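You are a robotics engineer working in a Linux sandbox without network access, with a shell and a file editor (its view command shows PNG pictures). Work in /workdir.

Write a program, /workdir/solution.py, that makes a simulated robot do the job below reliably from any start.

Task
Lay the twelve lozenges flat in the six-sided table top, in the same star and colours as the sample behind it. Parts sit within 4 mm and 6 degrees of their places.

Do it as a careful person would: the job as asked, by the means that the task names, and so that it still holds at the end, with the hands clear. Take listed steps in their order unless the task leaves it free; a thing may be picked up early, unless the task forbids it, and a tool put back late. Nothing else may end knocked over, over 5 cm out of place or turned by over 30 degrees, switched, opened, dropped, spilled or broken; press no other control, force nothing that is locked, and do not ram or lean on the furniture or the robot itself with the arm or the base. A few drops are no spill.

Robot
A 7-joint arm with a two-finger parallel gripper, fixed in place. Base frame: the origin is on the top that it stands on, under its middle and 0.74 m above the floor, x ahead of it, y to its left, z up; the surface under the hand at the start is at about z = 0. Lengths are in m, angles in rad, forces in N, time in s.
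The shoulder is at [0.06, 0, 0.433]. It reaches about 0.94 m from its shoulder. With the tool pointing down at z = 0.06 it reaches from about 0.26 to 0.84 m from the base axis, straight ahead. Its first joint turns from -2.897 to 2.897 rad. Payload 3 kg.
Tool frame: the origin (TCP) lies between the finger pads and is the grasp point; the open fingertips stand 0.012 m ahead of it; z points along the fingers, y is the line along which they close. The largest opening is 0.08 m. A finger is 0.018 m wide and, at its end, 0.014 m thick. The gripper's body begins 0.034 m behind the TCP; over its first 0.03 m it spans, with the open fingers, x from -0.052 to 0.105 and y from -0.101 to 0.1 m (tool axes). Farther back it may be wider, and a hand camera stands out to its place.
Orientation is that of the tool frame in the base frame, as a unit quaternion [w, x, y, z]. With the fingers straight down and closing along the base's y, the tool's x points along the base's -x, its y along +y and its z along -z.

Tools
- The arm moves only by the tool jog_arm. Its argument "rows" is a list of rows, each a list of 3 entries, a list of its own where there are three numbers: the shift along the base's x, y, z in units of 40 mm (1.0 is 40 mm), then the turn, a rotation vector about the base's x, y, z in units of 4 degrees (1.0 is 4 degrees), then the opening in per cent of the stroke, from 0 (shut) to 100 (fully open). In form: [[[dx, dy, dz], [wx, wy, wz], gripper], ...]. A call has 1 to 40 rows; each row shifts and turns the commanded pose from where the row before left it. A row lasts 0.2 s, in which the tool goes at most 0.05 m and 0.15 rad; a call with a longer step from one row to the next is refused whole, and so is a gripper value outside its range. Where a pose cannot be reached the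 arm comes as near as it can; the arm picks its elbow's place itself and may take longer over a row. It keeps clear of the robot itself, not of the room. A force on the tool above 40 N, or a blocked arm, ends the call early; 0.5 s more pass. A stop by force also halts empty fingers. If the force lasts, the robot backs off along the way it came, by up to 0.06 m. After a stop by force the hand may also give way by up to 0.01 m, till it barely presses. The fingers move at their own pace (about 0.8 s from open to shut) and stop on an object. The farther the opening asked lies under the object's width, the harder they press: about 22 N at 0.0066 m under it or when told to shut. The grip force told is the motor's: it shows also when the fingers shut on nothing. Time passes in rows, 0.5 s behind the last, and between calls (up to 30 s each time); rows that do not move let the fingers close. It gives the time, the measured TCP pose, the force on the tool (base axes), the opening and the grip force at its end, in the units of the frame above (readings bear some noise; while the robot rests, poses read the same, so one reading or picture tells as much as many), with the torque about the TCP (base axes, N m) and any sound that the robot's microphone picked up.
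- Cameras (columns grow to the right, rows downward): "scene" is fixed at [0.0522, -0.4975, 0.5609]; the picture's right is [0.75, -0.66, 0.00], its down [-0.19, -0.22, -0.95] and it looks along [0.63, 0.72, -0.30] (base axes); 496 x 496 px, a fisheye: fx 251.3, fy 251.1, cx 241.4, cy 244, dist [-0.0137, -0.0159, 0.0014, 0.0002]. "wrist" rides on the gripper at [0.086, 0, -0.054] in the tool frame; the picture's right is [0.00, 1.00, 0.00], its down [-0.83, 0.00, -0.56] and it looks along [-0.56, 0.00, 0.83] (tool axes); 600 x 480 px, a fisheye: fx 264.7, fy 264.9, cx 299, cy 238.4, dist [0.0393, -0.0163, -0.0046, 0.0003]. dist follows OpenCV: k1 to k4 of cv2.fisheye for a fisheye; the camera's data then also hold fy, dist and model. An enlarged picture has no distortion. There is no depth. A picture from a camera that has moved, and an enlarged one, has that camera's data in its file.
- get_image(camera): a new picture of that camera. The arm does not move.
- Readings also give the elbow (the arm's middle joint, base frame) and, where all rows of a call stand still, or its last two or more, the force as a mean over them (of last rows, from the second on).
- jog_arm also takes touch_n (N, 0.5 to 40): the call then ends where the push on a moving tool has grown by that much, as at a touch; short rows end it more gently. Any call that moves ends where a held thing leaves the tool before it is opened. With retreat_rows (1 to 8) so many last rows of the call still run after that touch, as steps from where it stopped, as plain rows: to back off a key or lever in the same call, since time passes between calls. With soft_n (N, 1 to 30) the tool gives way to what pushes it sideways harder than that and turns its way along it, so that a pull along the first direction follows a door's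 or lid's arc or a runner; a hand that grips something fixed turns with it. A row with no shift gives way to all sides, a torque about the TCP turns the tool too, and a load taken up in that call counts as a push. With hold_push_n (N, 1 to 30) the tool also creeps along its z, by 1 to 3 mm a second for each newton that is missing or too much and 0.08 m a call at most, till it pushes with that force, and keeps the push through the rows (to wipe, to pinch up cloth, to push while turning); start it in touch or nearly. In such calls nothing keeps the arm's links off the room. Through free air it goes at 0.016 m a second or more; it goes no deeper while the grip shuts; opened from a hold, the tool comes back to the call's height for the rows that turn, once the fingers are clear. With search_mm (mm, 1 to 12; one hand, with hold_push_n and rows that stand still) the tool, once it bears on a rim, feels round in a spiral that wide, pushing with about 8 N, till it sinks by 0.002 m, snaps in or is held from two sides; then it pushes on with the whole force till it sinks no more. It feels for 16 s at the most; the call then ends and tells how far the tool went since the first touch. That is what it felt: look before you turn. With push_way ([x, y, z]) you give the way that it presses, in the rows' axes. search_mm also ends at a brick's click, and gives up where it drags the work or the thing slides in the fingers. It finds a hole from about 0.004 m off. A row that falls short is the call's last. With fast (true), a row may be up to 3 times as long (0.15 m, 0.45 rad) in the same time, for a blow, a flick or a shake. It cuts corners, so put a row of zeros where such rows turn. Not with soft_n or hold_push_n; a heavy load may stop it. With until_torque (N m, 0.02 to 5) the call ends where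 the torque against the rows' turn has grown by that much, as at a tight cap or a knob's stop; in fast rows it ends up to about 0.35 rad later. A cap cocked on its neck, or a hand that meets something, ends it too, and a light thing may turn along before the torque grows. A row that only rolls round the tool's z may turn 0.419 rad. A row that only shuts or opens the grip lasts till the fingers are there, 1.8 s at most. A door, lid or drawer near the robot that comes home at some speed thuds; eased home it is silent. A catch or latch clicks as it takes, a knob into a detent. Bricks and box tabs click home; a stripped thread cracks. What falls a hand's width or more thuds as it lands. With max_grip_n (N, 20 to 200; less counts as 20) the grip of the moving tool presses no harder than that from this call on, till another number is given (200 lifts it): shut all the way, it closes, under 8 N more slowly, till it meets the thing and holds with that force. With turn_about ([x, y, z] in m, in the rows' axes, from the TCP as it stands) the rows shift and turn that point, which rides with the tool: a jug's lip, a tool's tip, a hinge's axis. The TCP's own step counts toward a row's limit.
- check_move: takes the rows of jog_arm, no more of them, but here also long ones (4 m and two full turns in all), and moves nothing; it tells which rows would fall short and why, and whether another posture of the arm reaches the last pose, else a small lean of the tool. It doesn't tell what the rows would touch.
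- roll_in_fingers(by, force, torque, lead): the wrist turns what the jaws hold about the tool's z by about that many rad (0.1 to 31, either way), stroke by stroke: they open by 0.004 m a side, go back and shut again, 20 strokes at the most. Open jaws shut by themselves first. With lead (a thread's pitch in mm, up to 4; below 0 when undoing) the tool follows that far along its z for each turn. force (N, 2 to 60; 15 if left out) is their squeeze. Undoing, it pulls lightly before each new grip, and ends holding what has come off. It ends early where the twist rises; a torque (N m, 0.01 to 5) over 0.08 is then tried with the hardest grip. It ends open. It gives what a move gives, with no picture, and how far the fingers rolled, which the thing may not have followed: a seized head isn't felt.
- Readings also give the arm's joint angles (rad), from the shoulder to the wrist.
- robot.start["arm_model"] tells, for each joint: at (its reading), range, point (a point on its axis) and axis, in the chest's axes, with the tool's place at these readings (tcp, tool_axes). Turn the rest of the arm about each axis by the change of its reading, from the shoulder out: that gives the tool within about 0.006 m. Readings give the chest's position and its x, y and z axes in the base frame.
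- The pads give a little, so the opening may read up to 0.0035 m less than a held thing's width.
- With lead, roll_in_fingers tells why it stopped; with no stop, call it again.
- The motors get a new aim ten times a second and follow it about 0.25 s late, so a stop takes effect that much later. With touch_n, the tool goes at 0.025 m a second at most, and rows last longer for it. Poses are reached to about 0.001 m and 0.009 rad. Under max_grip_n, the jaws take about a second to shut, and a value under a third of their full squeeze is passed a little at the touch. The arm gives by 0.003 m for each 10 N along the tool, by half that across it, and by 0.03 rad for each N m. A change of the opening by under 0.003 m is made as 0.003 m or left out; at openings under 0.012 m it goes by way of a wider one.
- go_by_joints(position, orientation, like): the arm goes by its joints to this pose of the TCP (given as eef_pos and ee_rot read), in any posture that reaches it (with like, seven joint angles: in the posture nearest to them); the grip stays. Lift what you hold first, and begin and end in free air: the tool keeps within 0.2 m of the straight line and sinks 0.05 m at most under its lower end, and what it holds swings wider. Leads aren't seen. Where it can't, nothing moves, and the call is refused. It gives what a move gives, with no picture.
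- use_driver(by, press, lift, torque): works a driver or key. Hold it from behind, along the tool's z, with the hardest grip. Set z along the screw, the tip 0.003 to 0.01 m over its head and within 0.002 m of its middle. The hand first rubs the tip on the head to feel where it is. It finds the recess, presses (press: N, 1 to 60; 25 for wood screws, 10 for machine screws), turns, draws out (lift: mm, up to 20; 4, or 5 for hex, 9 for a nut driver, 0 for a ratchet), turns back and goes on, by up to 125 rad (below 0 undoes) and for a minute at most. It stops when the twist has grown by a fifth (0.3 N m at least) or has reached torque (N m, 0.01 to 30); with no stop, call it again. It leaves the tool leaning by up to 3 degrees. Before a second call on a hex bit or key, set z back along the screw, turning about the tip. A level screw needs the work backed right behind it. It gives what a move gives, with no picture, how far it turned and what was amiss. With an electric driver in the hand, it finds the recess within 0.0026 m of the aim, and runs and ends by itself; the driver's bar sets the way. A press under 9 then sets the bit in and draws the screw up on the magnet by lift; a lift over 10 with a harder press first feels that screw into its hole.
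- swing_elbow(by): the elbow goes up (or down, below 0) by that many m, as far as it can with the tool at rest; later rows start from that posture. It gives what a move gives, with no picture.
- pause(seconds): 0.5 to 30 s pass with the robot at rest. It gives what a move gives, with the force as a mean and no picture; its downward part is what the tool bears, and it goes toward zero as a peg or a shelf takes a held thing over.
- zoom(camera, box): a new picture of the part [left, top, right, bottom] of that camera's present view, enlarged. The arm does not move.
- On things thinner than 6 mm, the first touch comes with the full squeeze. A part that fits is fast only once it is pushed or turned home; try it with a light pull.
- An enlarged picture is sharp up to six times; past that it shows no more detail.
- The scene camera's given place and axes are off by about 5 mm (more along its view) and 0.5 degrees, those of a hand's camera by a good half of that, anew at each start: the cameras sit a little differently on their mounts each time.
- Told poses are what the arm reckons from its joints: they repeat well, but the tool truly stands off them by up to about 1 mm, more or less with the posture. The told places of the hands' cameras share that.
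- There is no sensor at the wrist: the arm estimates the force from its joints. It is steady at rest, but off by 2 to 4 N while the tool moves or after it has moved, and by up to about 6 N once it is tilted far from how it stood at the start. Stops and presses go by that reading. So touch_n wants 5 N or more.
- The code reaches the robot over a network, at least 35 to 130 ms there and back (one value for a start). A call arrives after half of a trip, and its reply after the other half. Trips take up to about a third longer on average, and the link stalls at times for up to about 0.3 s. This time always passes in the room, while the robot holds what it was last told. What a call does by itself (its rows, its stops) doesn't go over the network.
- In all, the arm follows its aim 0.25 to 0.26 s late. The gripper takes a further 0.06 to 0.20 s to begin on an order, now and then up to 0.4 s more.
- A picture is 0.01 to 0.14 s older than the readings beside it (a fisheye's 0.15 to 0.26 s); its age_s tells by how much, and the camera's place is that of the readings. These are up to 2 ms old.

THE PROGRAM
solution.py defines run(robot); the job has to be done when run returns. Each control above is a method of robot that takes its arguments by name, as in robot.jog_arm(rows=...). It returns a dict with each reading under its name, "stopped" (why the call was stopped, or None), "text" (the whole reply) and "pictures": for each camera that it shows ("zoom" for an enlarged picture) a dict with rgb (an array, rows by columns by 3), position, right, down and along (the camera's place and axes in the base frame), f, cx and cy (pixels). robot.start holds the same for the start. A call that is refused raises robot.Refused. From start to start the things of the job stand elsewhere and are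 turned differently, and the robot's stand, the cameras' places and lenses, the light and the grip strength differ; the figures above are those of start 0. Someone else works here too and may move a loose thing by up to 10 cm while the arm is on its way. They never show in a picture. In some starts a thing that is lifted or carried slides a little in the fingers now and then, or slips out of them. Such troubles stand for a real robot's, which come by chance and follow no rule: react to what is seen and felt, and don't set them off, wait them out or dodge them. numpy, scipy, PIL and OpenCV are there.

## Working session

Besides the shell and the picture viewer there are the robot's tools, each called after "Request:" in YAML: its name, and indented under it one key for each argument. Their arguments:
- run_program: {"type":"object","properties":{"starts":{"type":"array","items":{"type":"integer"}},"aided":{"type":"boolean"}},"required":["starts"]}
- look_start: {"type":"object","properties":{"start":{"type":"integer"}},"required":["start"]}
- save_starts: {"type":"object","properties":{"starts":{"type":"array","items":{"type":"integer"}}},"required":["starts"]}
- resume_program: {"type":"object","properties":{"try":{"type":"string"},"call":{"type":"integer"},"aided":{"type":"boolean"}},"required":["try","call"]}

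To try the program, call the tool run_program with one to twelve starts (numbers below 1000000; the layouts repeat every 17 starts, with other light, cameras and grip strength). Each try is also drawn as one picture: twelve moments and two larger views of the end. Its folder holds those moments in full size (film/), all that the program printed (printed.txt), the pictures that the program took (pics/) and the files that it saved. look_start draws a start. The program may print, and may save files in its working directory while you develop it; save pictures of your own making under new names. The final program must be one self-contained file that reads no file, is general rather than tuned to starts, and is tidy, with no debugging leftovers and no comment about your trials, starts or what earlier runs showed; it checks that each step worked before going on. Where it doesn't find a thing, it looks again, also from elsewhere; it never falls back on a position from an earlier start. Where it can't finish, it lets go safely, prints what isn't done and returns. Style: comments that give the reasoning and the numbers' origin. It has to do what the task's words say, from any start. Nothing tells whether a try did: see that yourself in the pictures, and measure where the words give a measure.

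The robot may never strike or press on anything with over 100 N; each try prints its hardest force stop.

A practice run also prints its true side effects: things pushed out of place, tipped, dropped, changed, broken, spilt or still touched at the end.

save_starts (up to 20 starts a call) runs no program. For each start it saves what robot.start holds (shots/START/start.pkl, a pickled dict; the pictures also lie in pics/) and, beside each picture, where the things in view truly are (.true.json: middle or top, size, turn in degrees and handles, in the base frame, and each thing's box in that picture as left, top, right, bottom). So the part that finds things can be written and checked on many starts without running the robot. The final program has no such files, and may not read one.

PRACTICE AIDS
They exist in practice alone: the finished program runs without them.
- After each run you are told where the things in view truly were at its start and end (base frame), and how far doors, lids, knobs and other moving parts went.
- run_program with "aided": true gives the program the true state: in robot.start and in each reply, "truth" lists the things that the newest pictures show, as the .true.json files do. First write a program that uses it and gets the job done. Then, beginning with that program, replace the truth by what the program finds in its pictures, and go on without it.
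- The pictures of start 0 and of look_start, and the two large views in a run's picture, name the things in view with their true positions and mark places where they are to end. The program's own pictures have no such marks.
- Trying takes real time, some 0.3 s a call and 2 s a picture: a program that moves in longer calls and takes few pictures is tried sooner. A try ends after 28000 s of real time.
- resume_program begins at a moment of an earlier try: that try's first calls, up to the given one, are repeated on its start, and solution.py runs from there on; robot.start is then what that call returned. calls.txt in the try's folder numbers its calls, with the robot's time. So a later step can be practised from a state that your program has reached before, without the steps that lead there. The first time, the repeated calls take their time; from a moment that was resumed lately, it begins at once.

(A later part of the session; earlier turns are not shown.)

```bash
cd /workdir; cat src/p5_job*
```

```text
# ---------------------------------------------------------------- the hand's poses

FINGER_GAP = 0.0015     # the fingers stay this far from other things: the pose is good to 1 mm
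OPEN = FLATS + 0.010    # the opening for taking a lozenge and for letting it go
CARRY_Z = 0.07          # of the TCP: low, so that a piece that slips does not fall far
RING = 0.34             # a radius at which the hand turns freely between the base and the sample
LEAN = np.radians(14)   # higher up, the hand leans out so far, or the elbow would fold to its stop

# Points on the hand in the tool frame: the gripper's body, the camera across it, the wrist.
BODY = np.array(
    [(x, y, z) for z in (-0.034, -0.065, -0.1)
     for xs, ys in (((-0.034, 0, 0.034), np.linspace(-0.101, 0.101, 9)),
                    ((-0.052, 0.07, 0.105), (-0.05, 0, 0.05))) for x in xs for y in ys]
    + [heading(a) * 0.09 + (0, 0, z) for a in np.arange(16) * np.pi / 8 for z in (-0.14, -0.2, -0.3)])


def fingers(opening):
    """Points on the fingers, which are 18 x 14 mm at the tip and thicker farther up."""
    return np.array([(x, side * (opening / 2 + y), z) for side in (-1, 1) for x in (-0.009, 0, 0.009)
                     for y, z in ((0.001, TIP), (0.007, TIP), (0.014, TIP), (0.02, 0))])


def fingertips_at(point, yaw, pitch):
    """The tool's pose with the middle of its tips at a point, pitched about the closing line."""
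    pose = level(*point, yaw) @ frame(turn=(0, pitch, 0)) @ frame((0, 0, TIP))
    pose[:3, :3] = pose[:3, :3] @ DOWN
    return pose


def grasps(most_pitch, depths, shifts):
    """Tool poses in a lozenge's frame that grip two parallel sides, each with a cost.

    The pads stay flat on the sides at any pitch, which extends the reach inward and outward.
    A depth is that of the fingers' lowest corner under the top; a shift runs along the sides.
    """
    pitches = np.radians(np.arange(-most_pitch, most_pitch + 1, 6))
    return [(fingertips_at(shift * heading(yaw) - (0, 0, depth - 0.009 * abs(np.sin(pitch))), yaw, pitch),
             10 * abs(pitch) + 700 * (depths[0] - depth) + 150 * abs(shift))
            for yaw in np.radians((30, -30)) for pitch in pitches
            for depth in depths for shift in shifts]


# Held by its top 10 mm, a piece still enters its gap by 5 mm before the fingers have to stop.
LAYING = grasps(12, [0.010], [0])
CLEARING = grasps(42, [0.013, 0.008, 0.0045], [0, -0.01, 0.01])


def above(tool):
    return shifted(tool, (0, 0, max(CARRY_Z - tool[2, 3], 0.03)))


def backed_off(tool):
    """The pose as high as that, but on the tool's own axis."""
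    return shifted(tool, tool[:3, 2] * (above(tool) - tool)[2, 3] / tool[2, 2])


def strain(tool):
    """How awkward a pose is for the arm; infinite if it is not a centimetre inside its reach.

    By the arm's model, the tool reaches from 0.24 to 0.78 m when it points down at the bench.
    Leaning the hand adds 0.43 m per rad to that inward and 0.16 m per rad outward.
    """
    radius, _, _, roll, lean, _ = polar(tool)
    spare = min(radius + 0.43 * lean - 0.252, 0.768 - radius - 0.16 * lean)
    if spare < 0 or abs(roll - ROLL_MIDDLE) > np.radians(150) or tilt_of(tool) > 0.85:
        return np.inf
    # With no roll, the camera looks away from the robot and from glare.
    return abs(roll) / 2 + max(0, 0.8 - spare / 0.04)


# ---------------------------------------------------------------- the job

class Setback(Exception):
    """A step did not work out. The job goes on after a fresh look at everything."""


class Job:
    def __init__(self, robot):
        self.arm = Arm(robot)
        self.bench = None
        self.held = None            # the piece in the fingers
        self.in_hand = None         # its pose in the tool frame
        self.lain = []              # the points on the bench where pieces were first found
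        self.reachable = {}         # the robot's answers, by tool pose
        self.trying = None          # the tool pose of the step under way
        self.failed = []            # those of the steps that went wrong
        self.idle = 0               # rounds since the pattern last grew

    # ---- getting about

    def is_free(self, way):
        """Whether the hand, and what it holds, can go this way without touching anything."""
        tools = path([self.arm.aim, *way], 0.02, 0.1)[1:]
        low = fingers(OPEN)
        if self.held:
            low = np.vstack([low, apply(self.in_hand, LOZENGE.rim - (0, 0, THICK))])
        return (all(self.bench.fixtures(apply(tool, BODY)).min() > 0.008
                    and self.bench.clearance(apply(tool, low)).min() > 0.005 for tool in tools)
                and self.arm.reaches(*way))

    def route(self, goal):
        """Poses that lead to the goal, or None: in to a radius where the hand can turn, round,
        and out again. It goes higher only if something is in the way."""
        ends = polar(self.arm.aim), polar(goal)
        for outer, height in ((0.42, 0), (RING, 0), (0.42, 0.1), (RING, 0.13), (RING, 0.33)):
            (leave, up), (arrive, over) = [
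                [from_polar(np.clip(radius, RING, outer), bearing, h, roll, LEAN * (h > 0.11))
                 for h in (max(z, min(height, 0.1)), max(z, height))]
                for radius, bearing, z, roll, *_ in ends]
            rise, sink = (shifted(pose, (0, 0, max(0, min(height, 0.1) - pose[2, 3])))
                          for pose in (self.arm.aim, goal))
            way = [rise, leave, up, over, arrive, sink, goal]
            if self.is_free(way):
                return way
        return None

    def travel(self, goal):
        self.arm.raise_elbow()
        way = self.route(goal)
        if not (way and self.arm.move(*way)):
            raise Setback("the move was cut short" if way else "there was no free way")

    def can_work_at(self, tool):
        """Whether the arm gets to this low pose, clear of the room and of the robot itself."""
        if (min(self.bench.fixtures(apply(pose, BODY)).min() for pose in (tool, above(tool))) < 0.012
                or self.bench.clearance(apply(tool, BODY)).min() < 0.005):
            return False
        key = tool.round(3).tobytes()
        if key not in self.reachable:
            ends = [from_polar(0.36, bearing, 0.13, roll)
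                    for _, bearing, _, roll, *_ in map(polar, (self.arm.aim, tool))]
            # The pose will be corrected by a few millimetres, so it is tried that much worse.
            radius, bearing, *_ = polar(tool)
            worse = shifted(tool, 0.005 * np.sign(radius - 0.5) * heading(bearing) - (0, 0, 0.003))
            self.reachable[key] = self.arm.reaches(*ends, backed_off(worse), worse)
        return self.reachable[key]

    def effort(self, tool):
        """The cost of working at a pose. What went wrong once is next tried in another way."""
        misses = [abs(difference(tool, failed)) for failed in self.failed if apart(tool, failed) < 0.015]
        return strain(tool) + 2 * sum(miss[3:].max() < 0.08 for miss in misses)

    def rise(self):
        """Up from wherever the hand is, to where it passes over everything."""
        if self.arm.aim[2, 3] < CARRY_Z - 0.005:
            self.arm.move(above(self.arm.aim))
        _, bearing, height, *_ = polar(self.arm.aim)
        inside = from_polar(RING + 0.01, bearing, max(height, 0.14), 0, LEAN)
        self.arm.move(*(self.bench and self.route(inside) or [above(self.arm.aim), inside]))
        self.arm.raise_elbow()
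        self.arm.move(from_polar(RING + 0.01, bearing, 0.33, 0, LEAN))
        self.arm.untwist()

    # ---- looking

    def survey(self):
        """Finds everything anew; after rounds that brought nothing, from more and other places."""
        attempt = max(self.idle - 1, 0)
        radius, height, turn = ((0.36, 0.33, 0), (0.38, 0.39, 10), (0.35, 0.32, -8))[attempt % 3]
        sweep = 96 if attempt else 80
        bearings = np.radians(np.arange(-sweep, sweep + 1, 32) + turn)
        if polar(self.arm.aim)[1] > 0:
            bearings = bearings[::-1]
        self.arm.opening = STROKE
        self.rise()
        views = [self.arm.look() for bearing in bearings
                 if self.arm.move(from_polar(radius, bearing, height, 0, LEAN))]
        tray = find_tray(views)
        sample = None if tray is None else find_sample(views, tray)
        if sample is None:
            raise Setback("the table top and its sample were not both found")
        # From a little higher and with the hand upright, it does not hide the sample's top.
        self.arm.move(from_polar(0.42, polar(sample)[1], 0.40))
        views.append(self.arm.look())
        self.arm.untwist()
        reading = read_sample(views, sample)
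        if reading is None:
            raise Setback("the sample's pattern was not all in view")
        earlier = self.bench.pieces if self.bench else []
        self.bench = Bench(tray, sample, *reading)
        close = self.tray_views(np.radians(turn))
        self.bench = Bench(calibrate(views + close, tray, self.arm.mount), sample, *reading)
        for view in close:
            self.bench.anchor(view)
        self.bench.take_stock(views + close, earlier)
        self.lain = self.lain or [np.array([*piece.pose[:2, 3], THICK])
                                  for piece in self.bench.pieces]
        self.reachable.clear()

    def tray_views(self, turn):
        """Close views of the tray with the hand turned four ways."""
        radius, bearing, *_ = polar(self.bench.tray)
        views = []
        for height, roll in ((0.14, -1.3), (0.14, 2.4), (0.14, 1.2), (0.17, 0)):
            way = self.route(from_polar(max(radius + 0.02, RING), bearing, height, roll + turn, LEAN))
            if way and self.arm.move(*way):
                views.append(self.arm.look())
        return views

    def recheck(self, piece):
        """Measures a piece from where the hand is, since it may have moved. Gives the change
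        from true poses to those that the arm would tell there."""
        view = self.arm.look()
        fix = self.bench.anchor(view, piece) if self.bench.over_tray(piece.pose) else np.eye(4)
        sigma = flat(0.003) if piece.is_flat else [0.0015] * 3 + [0.02] * 3
        seen = self.bench.measure([view], piece.pose, sigma, piece)
        if seen is None or np.linalg.norm(seen.tone - self.bench.woods[piece.wood]) > 1.6:
            raise Setback("a lozenge is not where it was expected")
        piece.pose = seen.pose
        return inverse(fix)

    def look_at_held(self, anchor=False):
        """Measures how the piece sits in the fingers. Gives the change from true poses to told
        ones, which is found from the tray in the same picture if anchor is set."""
        if not abs(self.arm.width - FLATS) < 0.004:
            raise Setback("the fingers do not hold a lozenge")
        view = self.arm.picture()
        view.tool = np.eye(4)
        seen = find_held(view, self.in_hand)
        if seen is None:
            raise Setback("the lozenge was not made out in the fingers")
        self.in_hand = seen
        if not anchor:
            return np.eye(4)
        view.tool = self.arm.pose
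        view.blank_fingers(self.arm.width)
        view.blank(apply(view.tool @ self.in_hand, LOZENGE.corners(0.002)))
        return inverse(self.bench.anchor(view))

    # ---- handling

    def take(self, piece, grasp):
        """Grips a piece and lifts it."""
        self.trying = piece.pose @ grasp
        self.arm.opening = OPEN
        self.travel(backed_off(self.trying))
        to_told = self.recheck(piece)
        tool = to_told @ piece.pose @ grasp
        self.arm.move(shifted(tool, -0.022 * tool[:3, 2]))
        if not self.arm.feel(tool):
            raise Setback("the fingers did not get down beside the lozenge")
        self.arm.grip(0)
        self.held, self.in_hand = piece, inverse(grasp)
        self.bench.pieces.remove(piece)
        self.arm.move(backed_off(tool))
        self.look_at_held()

    def drop_needed(self, tool):
        """How far above this pose the piece is let go, so that the fingers touch nothing."""
        lifts = np.arange(0, 0.03, 0.0005)
        points = apply(tool, np.vstack([fingers(FLATS), fingers(OPEN + 0.002)]))
        gaps = self.bench.clearance(points + lifts[:, None, None] * (0, 0, 1)).min(axis=1)
        return lifts[np.argmax(np.r_[gaps[:-1] >= FINGER_GAP, True])]

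    def way_in(self, goal):
        """The pose near the goal at which a piece goes down with the widest gap round it."""
        shifts = [np.array([x, y, 0]) * 0.0004 for x in range(-9, 10) for y in range(-9, 10)]
        return shifted(goal, max(shifts, key=lambda shift: (
            min(self.bench.room(shifted(goal, shift)), 0.003) - 0.15 * np.linalg.norm(shift))))

    def insert(self, goal):
        """Lowers the held piece into its gap in the tray, as far as the fingers allow.

        They cannot enter the joints, so they stop just above the neighbours or the rim. If the
        piece catches on an edge, it is lifted, measured again and tried a little to one side.
        """
        def tool_for(place, height):
            return shifted(to_told @ place @ inverse(self.in_hand), (0, 0, height))

        widest = self.way_in(goal)
        to_told = self.look_at_held(anchor=True)
        for attempt in range(5):
            entry = shifted(widest, 0.0007 * bool(attempt) * heading(attempt * np.pi / 2))
            self.arm.feel(tool_for(entry, THICK + 0.004))
            to_told = self.look_at_held(anchor=True)
            drop = max(self.drop_needed(place @ inverse(self.in_hand)) for place in (entry, goal))
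            if drop > THICK - 0.002:
                raise Setback("the lozenge sits too deep in the fingers")
            self.arm.move(tool_for(entry, THICK + 0.002))
            self.arm.feel(tool_for(entry, drop))
            if self.arm.pose[2, 3] < tool_for(entry, drop + 0.002)[2, 3]:
                self.arm.feel(tool_for(goal, drop))
                return
        raise Setback("the lozenge did not go into its gap")

    def lay(self, goal):
        """Lays the held piece down at the goal, and checks that it lies there."""
        self.trying = goal @ inverse(self.in_hand)
        self.travel(above(self.trying))
        if self.bench.over_tray(goal):
            self.insert(goal)
        else:
            self.look_at_held()
            tool = goal @ inverse(self.in_hand)
            self.arm.move(shifted(tool, (0, 0, THICK + 0.008)))
            self.arm.feel(tool)
            if self.arm.pose[2, 3] > tool[2, 3] + 0.005:
                raise Setback("the lozenge did not get down to the bench")
        piece, self.held = self.held, None
        self.arm.grip(OPEN)
        piece.pose = goal
        self.bench.pieces.append(piece)
        self.arm.move(above(self.arm.aim))
        self.recheck(piece)

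    def slide(self, piece, goal):
        """Presses the shut fingers on a piece's top and slides it to the goal; false if the arm
        cannot get there. The pads grip the wood better than the wood grips the tray.

        A piece that lies askew is pressed on its high side, which levels it, and is wiggled at
        the goal so that it finds its gap.
        """
        def ends(y, yaw, pitch):
            spot = (*(0.018 * piece.pose[2, :2] + (0, y)), 0)
            return [fingertips_at(apply(pose, spot), yaw_of(pose) + yaw, pitch)
                    for pose in (piece.pose, goal)]

        def cost(contact):
            return sum(map(self.effort, ends(*contact))) + 100 * abs(contact[0]) + 20 * abs(contact[2])

        goal = aligned(goal, piece.pose)
        contacts = itertools.product((0, 0.01, -0.01), np.radians((90, -90, 0, 180)),
                                     np.radians((0, 6, -6, 12, -12)))
        contact = next((contact for contact in sorted(contacts, key=cost) if cost(contact) < np.inf
                        and all(map(self.can_work_at, ends(*contact)))), None)
        if contact is None or piece.slides >= 3:
            return False
        piece.slides += 1
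        self.trying = ends(*contact)[0]
        self.arm.opening = OPEN
        self.travel(above(shifted(self.trying, (0, 0, 0.03 * tilt_of(piece.pose)))))
        to_told = self.recheck(piece)
        start, end = (to_told @ tool for tool in ends(*contact))
        self.arm.grip(0)
        self.arm.move(shifted(start, (0, 0, 0.01 + 0.025 * tilt_of(piece.pose))))
        if self.arm.feel(shifted(start, (0, 0, -0.01))):
            raise Setback("the fingers did not meet the lozenge's top")
        # The arm and the pads give about 1.5 mm before the piece follows.
        way = (end - start)[:3, 3] * (1, 1, 0)
        end = shifted(end, 0.0015 * way / (np.linalg.norm(way) + 1e-9))
        wiggle = [] if piece.is_flat else np.linspace(0, 2 * np.pi, 7)
        self.arm.press_along(end, *(shifted(end, 0.003 * heading(a)) for a in wiggle), end)
        self.arm.move(above(self.arm.aim))
        self.arm.grip(OPEN)
        piece.pose = goal
        self.recheck(piece)
        return True

    def free_hand(self):
        """After a setback: lifts the hand, and sets down on the bench what it may still hold."""
        if self.arm.aim[2, 3] < CARRY_Z - 0.005:
            self.arm.move(above(self.arm.aim))
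        self.arm.grip(self.arm.opening)
        if self.held and self.arm.width > 0.01:
            tools = [twin @ fingertips_at((0, 0, -0.014), np.pi / 6, 0)
                     for place in self.spare_places() for twin in twins(place)]
            for tool in sorted(tools, key=self.effort):
                way = self.can_work_at(tool) and self.route(shifted(above(tool), (0, 0, 0.02)))
                if way and self.arm.move(*way):
                    break
            if self.arm.width > 0.01:
                self.arm.feel(shifted(self.arm.aim, (0, 0, TIP + 0.003 - self.arm.aim[2, 3])))
                self.arm.grip(min(self.arm.width + 0.012, STROKE))
                self.arm.move(above(self.arm.aim))
        self.held = None

    # ---- deciding

    def open_cells(self):
        return [cell for cell in self.bench.cells
                if not any(piece.lies_in(cell) for piece in self.bench.pieces)]

    def loose_pieces(self):
        return [piece for piece in self.bench.pieces
                if not any(piece.lies_in(cell) for cell in self.bench.cells)]

    def spare_places(self):
        """Free places where the arm works at ease. They are taken from where pieces have lain
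        and half way between two such, since there is sure to be bench there."""
        def is_spare(point):
            return (self.bench.fixtures(point) > 0.1 and TRAY.outside(apply(to_tray, point)) > 0.085
                    and all(apart(frame(point), piece.pose) > 0.115 for piece in self.bench.pieces))

        to_tray = inverse(self.bench.tray)
        points = [(a + b) / 2 for a, b in itertools.combinations_with_replacement(self.lain, 2)]
        points.sort(key=lambda point: abs(np.linalg.norm(point[:2] - AXIS) - 0.48))
        return [level(*point, yaw) for point in itertools.islice(filter(is_spare, points), 3)
                for yaw in np.radians((0, 60, 120))]

    def transfer(self, pieces, goals, choice):
        """Takes one of the pieces to one of the goals with one grasp of the choice, by the
        easiest way there is; false if there is none."""
        ways = []
        for grasp, cost in choice:
            points = apply(grasp, np.vstack([fingers(OPEN), fingers(FLATS)]))
            starts = [(self.effort(pose @ grasp), piece, pose)
                      for piece in pieces for pose in twins(piece.pose)
                      if self.bench.clearance(apply(pose, points), piece).min() > 0.0004]
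            ends = [(self.effort(pose @ grasp), pose)
                    for goal in goals if starts for pose in twins(goal)]
            ways += [(cost + taking + laying, piece, start, end, grasp)
                     for taking, piece, start in starts for laying, end in ends]
        for cost, piece, start, end, grasp in sorted(ways, key=lambda way: way[0]):
            if cost < np.inf and self.can_work_at(start @ grasp) and self.can_work_at(end @ grasp):
                piece.pose = start
                self.take(piece, grasp)
                self.lay(end)
                return True
        return False

    def home_of(self, piece):
        """The open cell of its wood that a piece lies in or on, roughly, or None."""
        near = [cell for cell in self.open_cells() if cell.wood == piece.wood
                and apart(piece.pose, cell.pose) < 0.05 and abs(piece.pose[:2, 0] @ cell.pose[:2, 1]) < 0.5]
        return min(near, key=lambda cell: apart(piece.pose, cell.pose), default=None)

    def tidy(self, strays):
        """Deals with one of the pieces that lie askew, or in the tray but not in their places."""
        for piece in strays:
            home = self.home_of(piece)
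            if home and piece.is_flat and self.slide(piece, home.pose):
                return True
        if self.transfer(strays, self.spare_places(), CLEARING):
            return True
        # The fingers have no room beside it. It is pressed into its own gap; or else, and every
        # third time, it is drawn out over the edge that it leans on.
        for piece in strays:
            home = self.home_of(piece)
            if not piece.is_flat:
                uphill = -piece.pose[:2, 2] / (np.linalg.norm(piece.pose[:2, 2]) + 1e-9)
                out = level(*(piece.pose[:2, 3] + 0.035 * uphill), LAID_Z + THICK, yaw_of(piece.pose))
                if self.slide(piece, home.pose if home and self.idle % 3 < 2 else out):
                    return True
        # One that lies flat in a wrong gap is freed by taking out its neighbours.
        wrong = [piece for piece in strays if piece.is_flat and not self.home_of(piece)]
        around = [other for other in self.bench.pieces if self.bench.over_tray(other.pose)
                  and any(apart(other.pose, piece.pose) < 0.11 for piece in wrong)]
        return self.transfer(around, self.spare_places(), CLEARING)

    def widen(self, cell):
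        """If a gap is too narrow, slides the neighbour that juts into it back to its place."""
        refusals = sum(apart(tool, cell.pose) < 0.015 for tool in self.failed)
        if self.bench.room(self.way_in(cell.pose)) > 0.0001 + 0.0003 * refusals:
            return False
        outline = apply(cell.pose, LOZENGE.rim - (0, 0, THICK / 2))
        laid = [(LOZENGE.clearance(apply(inverse(piece.pose), outline)).min(), piece, place.pose)
                for piece in self.bench.pieces for place in self.bench.cells if piece.lies_in(place)]
        return any(gap < 0.0007 and self.slide(piece, place)
                   for gap, piece, place in sorted(laid, key=lambda item: item[0]))

    def nearest_workable(self, cell):
        """The cell's pose, or where the robot's own base is in the open hand's way, a pose
        farther in from which the piece can be slid home."""
        inward = (self.bench.tray[:3, 3] - cell.pose[:3, 3]) * (1, 1, 0)
        for share in (0, 0.25, 0.48):
            pose = shifted(cell.pose, share * inward)
            tools = sorted((twin @ grasp for grasp, _ in LAYING for twin in twins(pose)), key=tilt_of)
            if any(strain(tool) < np.inf and self.can_work_at(tool) for tool in tools):
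                return pose
        return cell.pose

    def step(self):
        """Does the next thing that brings the pattern on; false if there is nothing it can do."""
        loose = self.loose_pieces()
        if self.tidy([piece for piece in loose
                      if self.bench.over_tray(piece.pose) or not piece.is_flat]):
            return True
        # The corners come first: they rest against the rim, and then frame the star. Of each
        # kind, the cells nearest the robot are the choosiest about the grasp.
        cells = self.open_cells()
        cells = [cell for cell in cells if cell in self.bench.cells[:6]] or cells
        for cell in sorted(cells, key=lambda cell: polar(cell.pose)[0]):
            goal = self.nearest_workable(cell)
            pieces = [piece for piece in loose if piece.wood == cell.wood]
            if pieces and self.bench.room(goal) > -0.003 and (
                    self.widen(cell) or self.transfer(pieces, [goal], LAYING)):
                return True
        # What lies too near or too far for a steep grasp is first put where it can be taken anew.
        wanted = [piece for piece in loose if any(piece.wood == cell.wood for cell in cells)]
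        return self.transfer(wanted, self.spare_places(), CLEARING)

    def work(self):
        """Surveys, and lays pieces till a step fails or none is left; then surveys again.

        The job is done when a survey finds every cell filled. It is given up after ten rounds
        in a row that brought it no further.
        """
        fewest = 13
        while self.idle < 10:
            try:
                self.trying = None
                self.survey()
                if not self.open_cells():
                    return True
                for _ in range(24):
                    if not (self.open_cells() and self.step()):
                        break
            except Setback as setback:
                print(f"Looking again: {setback}.")
                self.failed += [] if self.trying is None else [self.trying]
                self.free_hand()
            left = len(self.open_cells()) if self.bench else 13
            fewest, self.idle = min(left, fewest), 0 if left < fewest else self.idle + 1
        return False


def run(robot):
    job = Job(robot)
    done = job.work()
    job.arm.opening = STROKE
    job.rise()
    if done:
        print("All twelve lozenges lie in their places.")
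    elif job.bench:
        print(f"Not done: {len(job.open_cells())} of the twelve places are not filled.")
    else:
        print("Not done: the table top or its sample was not found; nothing was moved.")
```

```bash
cd /workdir; cat dev/wrap.py; cat dev/brief.sh; cat dev/ed.py; cat dev/t_all.py
```

```text
# ======== development logging (not part of the final program)
import pickle as _pk, time as _tm
_run=run
def run(robot):
    if 'wrist' not in robot.start.get('pictures',{}): robot.start['pictures']=robot.get_image(camera='wrist')['pictures']
    LOG=[];S={'truth':[],'r':robot.start,'n':0,'pic':0,'cm':0,'fits':[],'anch':None,'j4':0,'j3':0}
    def f(a,k=1000,d=1): return np.round(np.asarray(a)*k,d).tolist()
    def js(): return f(S['r']['joint angles'],1,2)
    class R:
        start=robot.start;Refused=robot.Refused
        def jog_arm(s,**k):
            r=robot.jog_arm(**k);S['r']=r;S['n']+=1
            if r['stopped'] or 'out of reach' in r['text']: print('     [call %d] stop:'%S['n'],(r['stopped'] or 'OUT OF REACH')[11:60],r['eef_pos'],r['contact_force'],r['width'],js())
            return r
        def swing_elbow(s,**k):
            b=js();r=robot.swing_elbow(**k);S['r']=r;S['n']+=1;print('     swing',b,js());return r
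        def go_by_joints(s,**k):
            b=js();r=robot.go_by_joints(**k);S['r']=r;S['n']+=1;print('     UNTWIST',b,js());return r
        def check_move(s,**k):
            S['n']+=1;S['cm']+=1;return robot.check_move(**k)
        def get_image(s,**k):
            r=robot.get_image(**k);S['truth']=r.get('truth',[]);S['n']+=1;S['pic']+=1;return r
        def __getattr__(s,n): return getattr(robot,n)
    def near(p):
        T=[t for t in S['truth'] if 'loz' in t['name']]
        if not T: return ''
        c=apply(p,(0,0,-THICK/2))
        t=min(T,key=lambda t:np.linalg.norm(np.array(t['centre'])-c))
        return 'T-est %s yaw %.1f tilt %s'%(f(np.array(t['centre'])-c),(t['yaw']-np.degrees(yaw_of(p))+90)%180-90,t['tilt'])
    def hook(cls,name,fn):
        old=getattr(cls,name)
        def new(self,*a,**k): return fn(old,self,*a,**k)
        setattr(cls,name,new)
    def look(old,self):
        v=old(self);j=S['job'];S['fits']=[];S['anch']=None
        LOG.append(dict(pic={k:x for k,x in v.lens.items()},tool=self.pose,width=self.width,mount=self.mount.copy(),truth=S['truth'],call=S['n'],in_hand=j.in_hand,held=j.held is not None,joints=js(),
            bench=None if j.bench is None else dict(tray=j.bench.tray,sample=j.bench.sample,woods=j.bench.woods,kinds=[c.wood for c in j.bench.cells],pieces=[(p.pose,p.wood) for p in j.bench.pieces])))
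        return v
    hook(Arm,'picture',look)
    global fit
    _fit=fit
    def fit(*a,**k):
        r=_fit(*a,**k);S['fits'].append(r);return r
    def anchor(old,self,view,*a):
        r=old(self,view,*a);S['anch']=r;return r
    hook(Bench,'anchor',anchor)
    def anch(p):
        return '' if S['anch'] is None else 'anchor %s'%f(difference(S['anch']@p,p))
    def sup(): return [f(r[1],1,2) for r in S['fits']]
    def survey(old,self,*a):
        S.setdefault('m0',self.arm.mount.copy());S['job']=self;t=_tm.time();n=len(LOG);old(self,*a);B=self.bench
        print('survey',self.idle,'pics %d-%d'%(n,len(LOG)-1),'call',S['n'],'t=%.0f'%S['r']['clock'],'pieces',len(B.pieces),np.bincount([p.wood for p in B.pieces]).tolist(),'kinds',''.join(str(c.wood) for c in B.cells),'open',len(self.open_cells()),'minsup %.2f'%min(p.support for p in B.pieces),'tray',f(B.tray[:2,3]),'%.2f'%np.degrees(yaw_of(B.tray)),'mount',f(difference(self.arm.mount,S['m0'])),'real %.0f'%(_tm.time()-t))
        for p in self.loose_pieces():
            if B.over_tray(p.pose) or tilt_of(p.pose)>.03 or p.pose[2,3]>.02: print('   odd piece wood',p.wood,f(p.pose[:3,3]),'yaw %.1f tilt %.1f sup %.2f'%(np.degrees(yaw_of(p.pose)),np.degrees(tilt_of(p.pose)),p.support),near(p.pose))
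        o=[]
        for k,c in enumerate(B.cells):
            for p in B.pieces:
                if p.lies_in(c,.008,.2): o.append('%d:%.1f/%.1f'%(k,1000*apart(p.pose,c.pose),np.degrees(difference(aligned(p.pose,c.pose),c.pose)[5])))
        if o: print('   cells',' '.join(o))
    hook(Job,'survey',survey)
    def take(old,self,piece,tool):
        c=polar(piece.pose@tool);print('take wood',piece.wood,'r %.3f az %.0f roll %.0f lean %.0f'%(c[0],*np.degrees([c[1],c[3],c[4]])),'tips',f(apply(tool,(0,0,TIP))),'call',S['n'],'t=%.0f'%S['r']['clock'],'checks',S['cm'])
        return old(self,piece,tool)
    hook(Job,'take',take)
    def lay(old,self,goal,*a):
        k=int(np.argmin([apart(c.pose,goal) for c in self.bench.cells]));print('  lay cell',k,'off %.1f'%(1000*apart(self.bench.cells[k].pose,goal)),'room %.1f'%(1000*self.bench.room(self.way_in(goal))),'call',S['n'])
        return old(self,goal,*a)
    hook(Job,'lay',lay)
    def slide(old,self,piece,goal):
        print('slide by %.1f tilt %.0f'%(1000*apart(piece.pose,goal),np.degrees(tilt_of(piece.pose))),'call',S['n']);return old(self,piece,goal)
    hook(Job,'slide',slide)
    def recheck(old,self,piece,*a):
        b=piece.pose
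        try: return old(self,piece,*a)
        finally:
            d=difference(piece.pose,b);print('    recheck #%d'%(len(LOG)-1),f(d[:3]),'yaw %.1f'%np.degrees(d[5]),'sup',sup(),near(piece.pose),anch(piece.pose),'j',js()[1:4])
    hook(Job,'recheck',recheck)
    def held(old,self,*a,**k):
        b=self.in_hand;p=None
        try:
            p=old(self,*a,**k);return p
        finally:
            if p is None: print('    held #%d FAILED'%(len(LOG)-1),'w',self.arm.width,'sup',sup()[:1])
            else:
                w=inverse(p)@self.arm.pose@self.in_hand
                d=difference(self.in_hand,b);print('    held #%d'%(len(LOG)-1),'w %.1f'%(1000*self.arm.width),'change',f(d[:3]),f(np.degrees(d[3:]),1),'sup',[f(r[1],1,2) for r in S['fits'] if r[0] is self.in_hand],'tilt %.1f'%np.degrees(tilt_of(w)),near(w),anch(w))
    hook(Job,'look_at_held',held)
    import random
    rng=random.Random(int(abs(robot.start['eef_pos'][0])*1e5)+int(robot.start['clock']*10)+globals().get('SEED',0))
    def jog(old,self,steps,**g):
        j=S.get('job');S['inj']=S.get('inj',0)
        if globals().get('INJECT') and j and j.held and len(steps)>6 and not g and self.width>.04 and S['inj']<globals().get('MOST',99) and j.bench.over_tray(steps[-1]) and len(j.open_cells())<=globals().get('FROM',12) and rng.random()<INJECT:
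            S['inj']+=1;k=len(steps)-rng.choice([1,2,2,3,3,4,4,5]);print('INJECTED SLIP %d rows before the end'%(len(steps)-k))
            rows=self._rows(steps)
            for row in rows[k:]: row[2]=100
            self._read(self.robot.jog_arm(rows=rows[-40:]));self.aim=self.pose;return False
        return old(self,steps,**g)
    hook(Arm,'_jog',jog)
    def grip(old,self,o):
        if o>0 and self.opening==0 and self.width>.04: print('      release miss',f(difference(self.pose,S['goal'])),'z %.1f'%(1000*self.pose[2,3]))
        return old(self,o)
    hook(Arm,'grip',grip)
    def feel(old,self,*p):
        S['goal']=p[-1];return old(self,*p)
    hook(Arm,'feel',feel)
    def press(old,self,*p):
        a=self.pose;old(self,*p);print('      pressed: wanted',f((p[-1]-a)[:2,3]),'went',f((self.pose-a)[:3,3]),'force',S['r']['contact_force'])
    hook(Arm,'press_along',press)
    try: _run(R())
    finally:
        print('end t=%.0f calls %d pics %d'%(S['r']['clock'],S['n'],S['pic']))
        for e in LOG: e['pic']['rgb']=cv2.imencode('.png',e['pic']['rgb'])[1]
        _pk.dump(LOG,open('log.pkl','wb'))
#!/bin/bash
for d in "$@"; do echo "== $d"; grep -E "Looking|survey|slide|odd|FAILED|left the|UNTWIST|OUT OF|INJECT|pressed|Not done|All twelve|Error|stop: [^r]" /workdir/runs/$d/printed.txt | sed -e 's/kinds [0-9]* //' -e 's/ tray \[.*//' -e 's/the commande//' | cut -c1-135; done
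class F:
    def __init__(s,n):
        import glob
        s.p=glob.glob('/workdir/src/%s*.py'%n)[0] if len(n)==2 else n;s.s=open(s.p).read()
    def rep(s,a,b):
        assert s.s.count(a)==1,(s.s.count(a),a)
        s.s=s.s.replace(a,b);s.save();return s
    def between(s,a,b,new):
        assert s.s.count(a)==1,(s.s.count(a),a)
        i=s.s.index(a);j=s.s.index(b,i) if b else len(s.s);s.s=s.s[:i]+new+s.s[j:];s.save();return s
    def save(s): open(s.p,'w').write(s.s)
from rl import *
from multiprocessing import Pool
cv2.setNumThreads(1)
def tool_of(r):
    q=r['ee_rot'];return frame(r['eef_pos'],Rotation.from_quat([*q[1:],q[0]]).as_rotvec())
def cam(p): return frame(p['position'],Rotation.from_matrix(np.stack([p['right'],p['down'],p['along']],1)).as_rotvec())
def uniq(lists):
    T=[]
    for l in lists:
        for t in l:
            if 'loz' in t['name'] and not any(np.linalg.norm(np.subtract(t['centre'],u['centre']))<.004 for u in T): T.append(t)
    return T
def case(c):
    name,i=c
    if name=='scan':
        L=load(i);st=L[0][1];mount=inverse(tool_of(st))@cam(st['pictures']['wrist']);V=[]
        for t,r in L[1:]:
            v=View(r['pictures']['wrist'],cam(r['pictures']['wrist'])@inverse(mount),mount);v.blank_fingers(.08);V.append(v)
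        tray=calibrate(V,find_tray(V[:6]),mount);P=find_sample(V[:6],tray)
        cols=np.array([tone_at(V,apply(P@c,FACE))[0] for c in pattern(1.5*SIDE,FLATS)])
        for k in range(6):
            if not np.isfinite(cols[k]).all(): cols[k]=cols[2]
        kinds=fclusterdata(cols,3,'maxclust',method='ward')-1
        B=Bench(tray,P,np.array([cols[kinds==k].mean(0) for k in range(3)]),kinds)
        return B,V,uniq(r['truth'] for t,r in L)
    L=rlog(name);a,b=surveys(name)[i];B,V=replay(L,a,b,False)
    return B,V,uniq(e['truth'] for e in L[a:b+1])
def one(c):
    B,V,T=case(c);w0=B.woods.copy();t=time.time();B.take_stock(V,[]);t=time.time()-t
    out=[];real=[]
    for p in B.pieces:
        m=apply(p.pose,(0,0,-THICK/2));u=min(T,key=lambda t:np.linalg.norm(m-t['centre']));e=np.linalg.norm(m-u['centre'])
        d=np.linalg.norm(w0-p.tone,axis=1).min()
        if e>.007 or not p.is_flat: out.append('    %s w%d %s yaw %.0f tilt %.0f sup %.2f uneven %.2f tone %.2f err %.0f truetilt %s'%('GHOST' if e>.007 else 'odd',p.wood,np.round(1000*p.pose[:3,3]),np.degrees(yaw_of(p.pose)),np.degrees(tilt_of(p.pose)),p.support,p.uneven,d,1000*e,u['tilt']))
        if e<=.007: real.append((p.support,p.uneven,d,B.over_tray(p.pose),p.wood,u['name'][0]))
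    for u in T:
        if min(np.linalg.norm(apply(p.pose,(0,0,-THICK/2))-u['centre']) for p in B.pieces)>.007: out.append('    MISSED %s %s %s'%(u['name'],u['centre'],u['tilt']))
    sup=lambda k:min([r[0] for r in real if r[3]==k],default=1)
    return '%s %s n=%d/%d %s sup bench %.2f tray %.2f uneven %.2f tone %.2f %.0fs'%(*c,len(B.pieces),len(T),'' if len({r[4:] for r in real})==3 else 'WOODS!',sup(0),sup(1),max(r[1] for r in real),max(r[2] for r in real),t)+''.join('\n'+o for o in out)
def cases(args):
    C=[]
    for a in args:
        if a=='scan': C+=[('scan',s) for s in logs()]
        elif ':' in a: C+=[(a.split(':')[0],int(i)) for i in a.split(':')[1].split(',')]
        else: C+=[(a,i) for i in range(len(surveys(a)))]
    return C
if __name__=='__main__':
    with Pool(2) as P:
        for r in P.imap(one,cases(sys.argv[1:])): print(r,flush=True)
```

```bash
cd /workdir; for f in src/p*.py; do awk -v f=$f 'length($0)>100{print f":"NR": ("length($0)") "$0}' $f; done; python -m pyflakes --version 2>&1; python -m pycodestyle --version 2>&1; python --version
```

```text
src/p2_vision.py:224: (102)         return [edges for view in views if (edges := find_edges(view, shape, pose, reach, clearance))]
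src/p2_vision.py:262: (101)             by_camera = -edges.slopes(tray, view.pose[:3, 3]) @ np.kron(np.eye(2), view.tool[:3, :3])
src/p2_vision.py:268: (101)             robust = weights / (1 + (errors - rows @ change) ** 2 / (spread ** 2 + 0.0006 ** 2)) ** 2
src/p3_finding.py:306: (106)             self.pieces += [piece for piece in earlier if piece.is_flat and self.room(piece.pose) > -0.003
src/p3_finding.py:315: (102)         pieces, cells = linear_sum_assignment(((tones[:, None] - self.woods[kinds]) ** 2).sum(axis=2))
src/p4_arm.py:129: (101)         return View(self.robot.get_image(camera="wrist")["pictures"]["wrist"], self.pose, self.mount)
src/p5_job.py:16: (102)     + [heading(a) * 0.09 + (0, 0, z) for a in np.arange(16) * np.pi / 8 for z in (-0.14, -0.2, -0.3)])
src/p5_job.py:21: (101)     return np.array([(x, side * (opening / 2 + y), z) for side in (-1, 1) for x in (-0.009, 0, 0.009)
src/p5_job.py:39: (106)     return [(fingertips_at(shift * heading(yaw) - (0, 0, depth - 0.009 * abs(np.sin(pitch))), yaw, pitch),
src/p5_job.py:127: (101)         if (min(self.bench.fixtures(apply(pose, BODY)).min() for pose in (tool, above(tool))) < 0.012
src/p5_job.py:142: (105)         misses = [abs(difference(tool, failed)) for failed in self.failed if apart(tool, failed) < 0.015]
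src/p5_job.py:197: (102)             way = self.route(from_polar(max(radius + 0.02, RING), bearing, height, roll + turn, LEAN))
src/p5_job.py:321: (103)             return sum(map(self.effort, ends(*contact))) + 100 * abs(contact[0]) + 20 * abs(contact[2])
src/p5_job.py:416: (108)                 and apart(piece.pose, cell.pose) < 0.05 and abs(piece.pose[:2, 0] @ cell.pose[:2, 1]) < 0.5]
src/p5_job.py:433: (102)                 out = level(*(piece.pose[:2, 3] + 0.035 * uphill), LAID_Z + THICK, yaw_of(piece.pose))
src/p5_job.py:449: (101)                 for piece in self.bench.pieces for place in self.bench.cells if piece.lies_in(place)]
src/p5_job.py:459: (102)             tools = sorted((twin @ grasp for grasp, _ in LAYING for twin in twins(pose)), key=tilt_of)
python3.13: No module named pyflakes
python3.13: No module named pycodestyle
Python 3.13.15
```

```bash
cd /workdir; ls runs/018_start8; cat dev/rl.py; tail -5 runs/018_start8/printed.txt; ls runs/018_start8/pics | head -5; du -sh runs; df -h /workdir | tail -1
```

```text
calls.txt
film
film.png
log.pkl
pics
printed.txt
solution.py
import sys,time
from lib import *
exec(''.join(open(f).read() for f in sorted(glob.glob('/workdir/src/p*.py'))))
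def rlog(name):
    L=pickle.load(open(glob.glob(f'/workdir/runs/{name}*/log.pkl')[0],'rb'))
    for e in L: e['pic']['rgb']=cv2.imdecode(e['pic']['rgb'],1)
    if name.startswith('011'):
        for e in L:
            p=e['pic'];e['mount']=inverse(e['tool'])@frame(p['position'],Rotation.from_matrix(np.stack([p['right'],p['down'],p['along']],1)).as_rotvec())@e['mount']
    return L
def view(e,mount=None,fingers=True):
    v=View(e['pic'],e['tool'],e['mount'] if mount is None else mount)
    if fingers: v.blank_fingers(e['width'])
    return v
def bench(e):
    b=e['bench'];B=Bench(b['tray'],b['sample'],b['woods'],b['kinds']);B.pieces=[Lozenge(p,w) for p,w in b['pieces']];return B
def draw(v,items=(),edges=(),k=1):
    im=v.lens['rgb'].copy();m=np.isnan(v.image[...,0]);im[m]=im[m]*.75+[0,0,50]
    im=cv2.resize(im,None,fx=k,fy=k,interpolation=cv2.INTER_CUBIC)
    for shape,pose in items:
        for p in v.pixels(apply(pose,shape.rim)): cv2.circle(im,tuple(((p+.5)*k-.5).round().astype(int).tolist()),1,(0,255,255),-1)
    for ed in edges:
        if ed is None: continue
        for p,c,o in zip(v.pixels(ed.seen_at),ed.contrast,ed.sharp): cv2.circle(im,tuple(((p+.5)*k-.5).round().astype(int).tolist()),2,(255,0,255) if c<.45 else (0,255,0) if o else (0,0,255),-1)
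    return im
def show(L,idx,name='/tmp/v/a.png',n=3,k=1):
    ims=[]
    for i in idx:
        e=L[i];v=view(e,fingers=not e['held']);items=[];ed=[]
        if e['bench']:
            B=bench(e);items=[(TRAY,B.tray)]+[(LOZENGE,p.pose) for p in B.pieces];ed=[find_edges(v,TRAY,B.tray,.004,B.clearance)]
        if e['held']: items.append((LOZENGE,e['tool']@e['in_hand']));ed.append(find_edges(v,LOZENGE,e['tool']@e['in_hand'],.003))
        im=draw(v,items,ed,k);cv2.putText(im,str(i),(5,25),0,.8,(255,255,255),2);ims.append(im)
    mont(ims,n,name)
def replay(L,a,b,stock=True):
    mount=L[a]['mount'].copy();V=[view(e,mount) for e in L[a:b+1]]
    close=[v for v in V if v.tool[2,3]<.2];views=[v for v in V if v.tool[2,3]>=.2]
    tray=find_tray(views[:-1]);sample=find_sample(views[:-1],tray);reading=read_sample(views,sample)
    B=Bench(calibrate(V,tray,mount),sample,*reading)
    for v in close: B.anchor(v)
    if stock: B.take_stock(V,[])
    return B,V
def surveys(name):
    import re
    return [(int(a),int(b)) for a,b in re.findall(r'pics (\d+)-(\d+)',open(glob.glob(f'/workdir/runs/{name}*/printed.txt')[0]).read())]
if __name__=='__main__':
    show(rlog(sys.argv[1]),list(map(int,sys.argv[2:])))
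survey 0 pics 121-131 call 494 t=690 pieces 12 [6, 3, 3] kinds 000000212121 open 0 minsup 0.89 tray [355.1, 100.8] 0.11 mount [2.3, -1.3, -2.9, -2.6, -2.2, -4.0] real 41
   cells 0:0.7/0.2 1:0.4/0.1 2:0.6/0.2 3:0.1/0.2 4:0.4/-0.3 5:0.6/0.2 6:1.5/-0.4 7:0.8/-0.4 8:1.8/-0.2 9:2.0/-0.4 10:1.0/-0.1 11:1.1/-0.2
     swing [-0.08, 0.14, 0.38, 2.71, -0.11, 0.54, 0.08] [-0.08, 0.14, 0.38, 2.71, -0.11, 0.54, 0.08]
All twelve lozenges lie in their places.
end t=703 calls 498 pics 132
000_scene.json
000_scene.png
000_wrist.json
000_wrist.png
005_wrist.json
2.2G	runs
/dev/vda        252G  3.5G   78G   5% /
```

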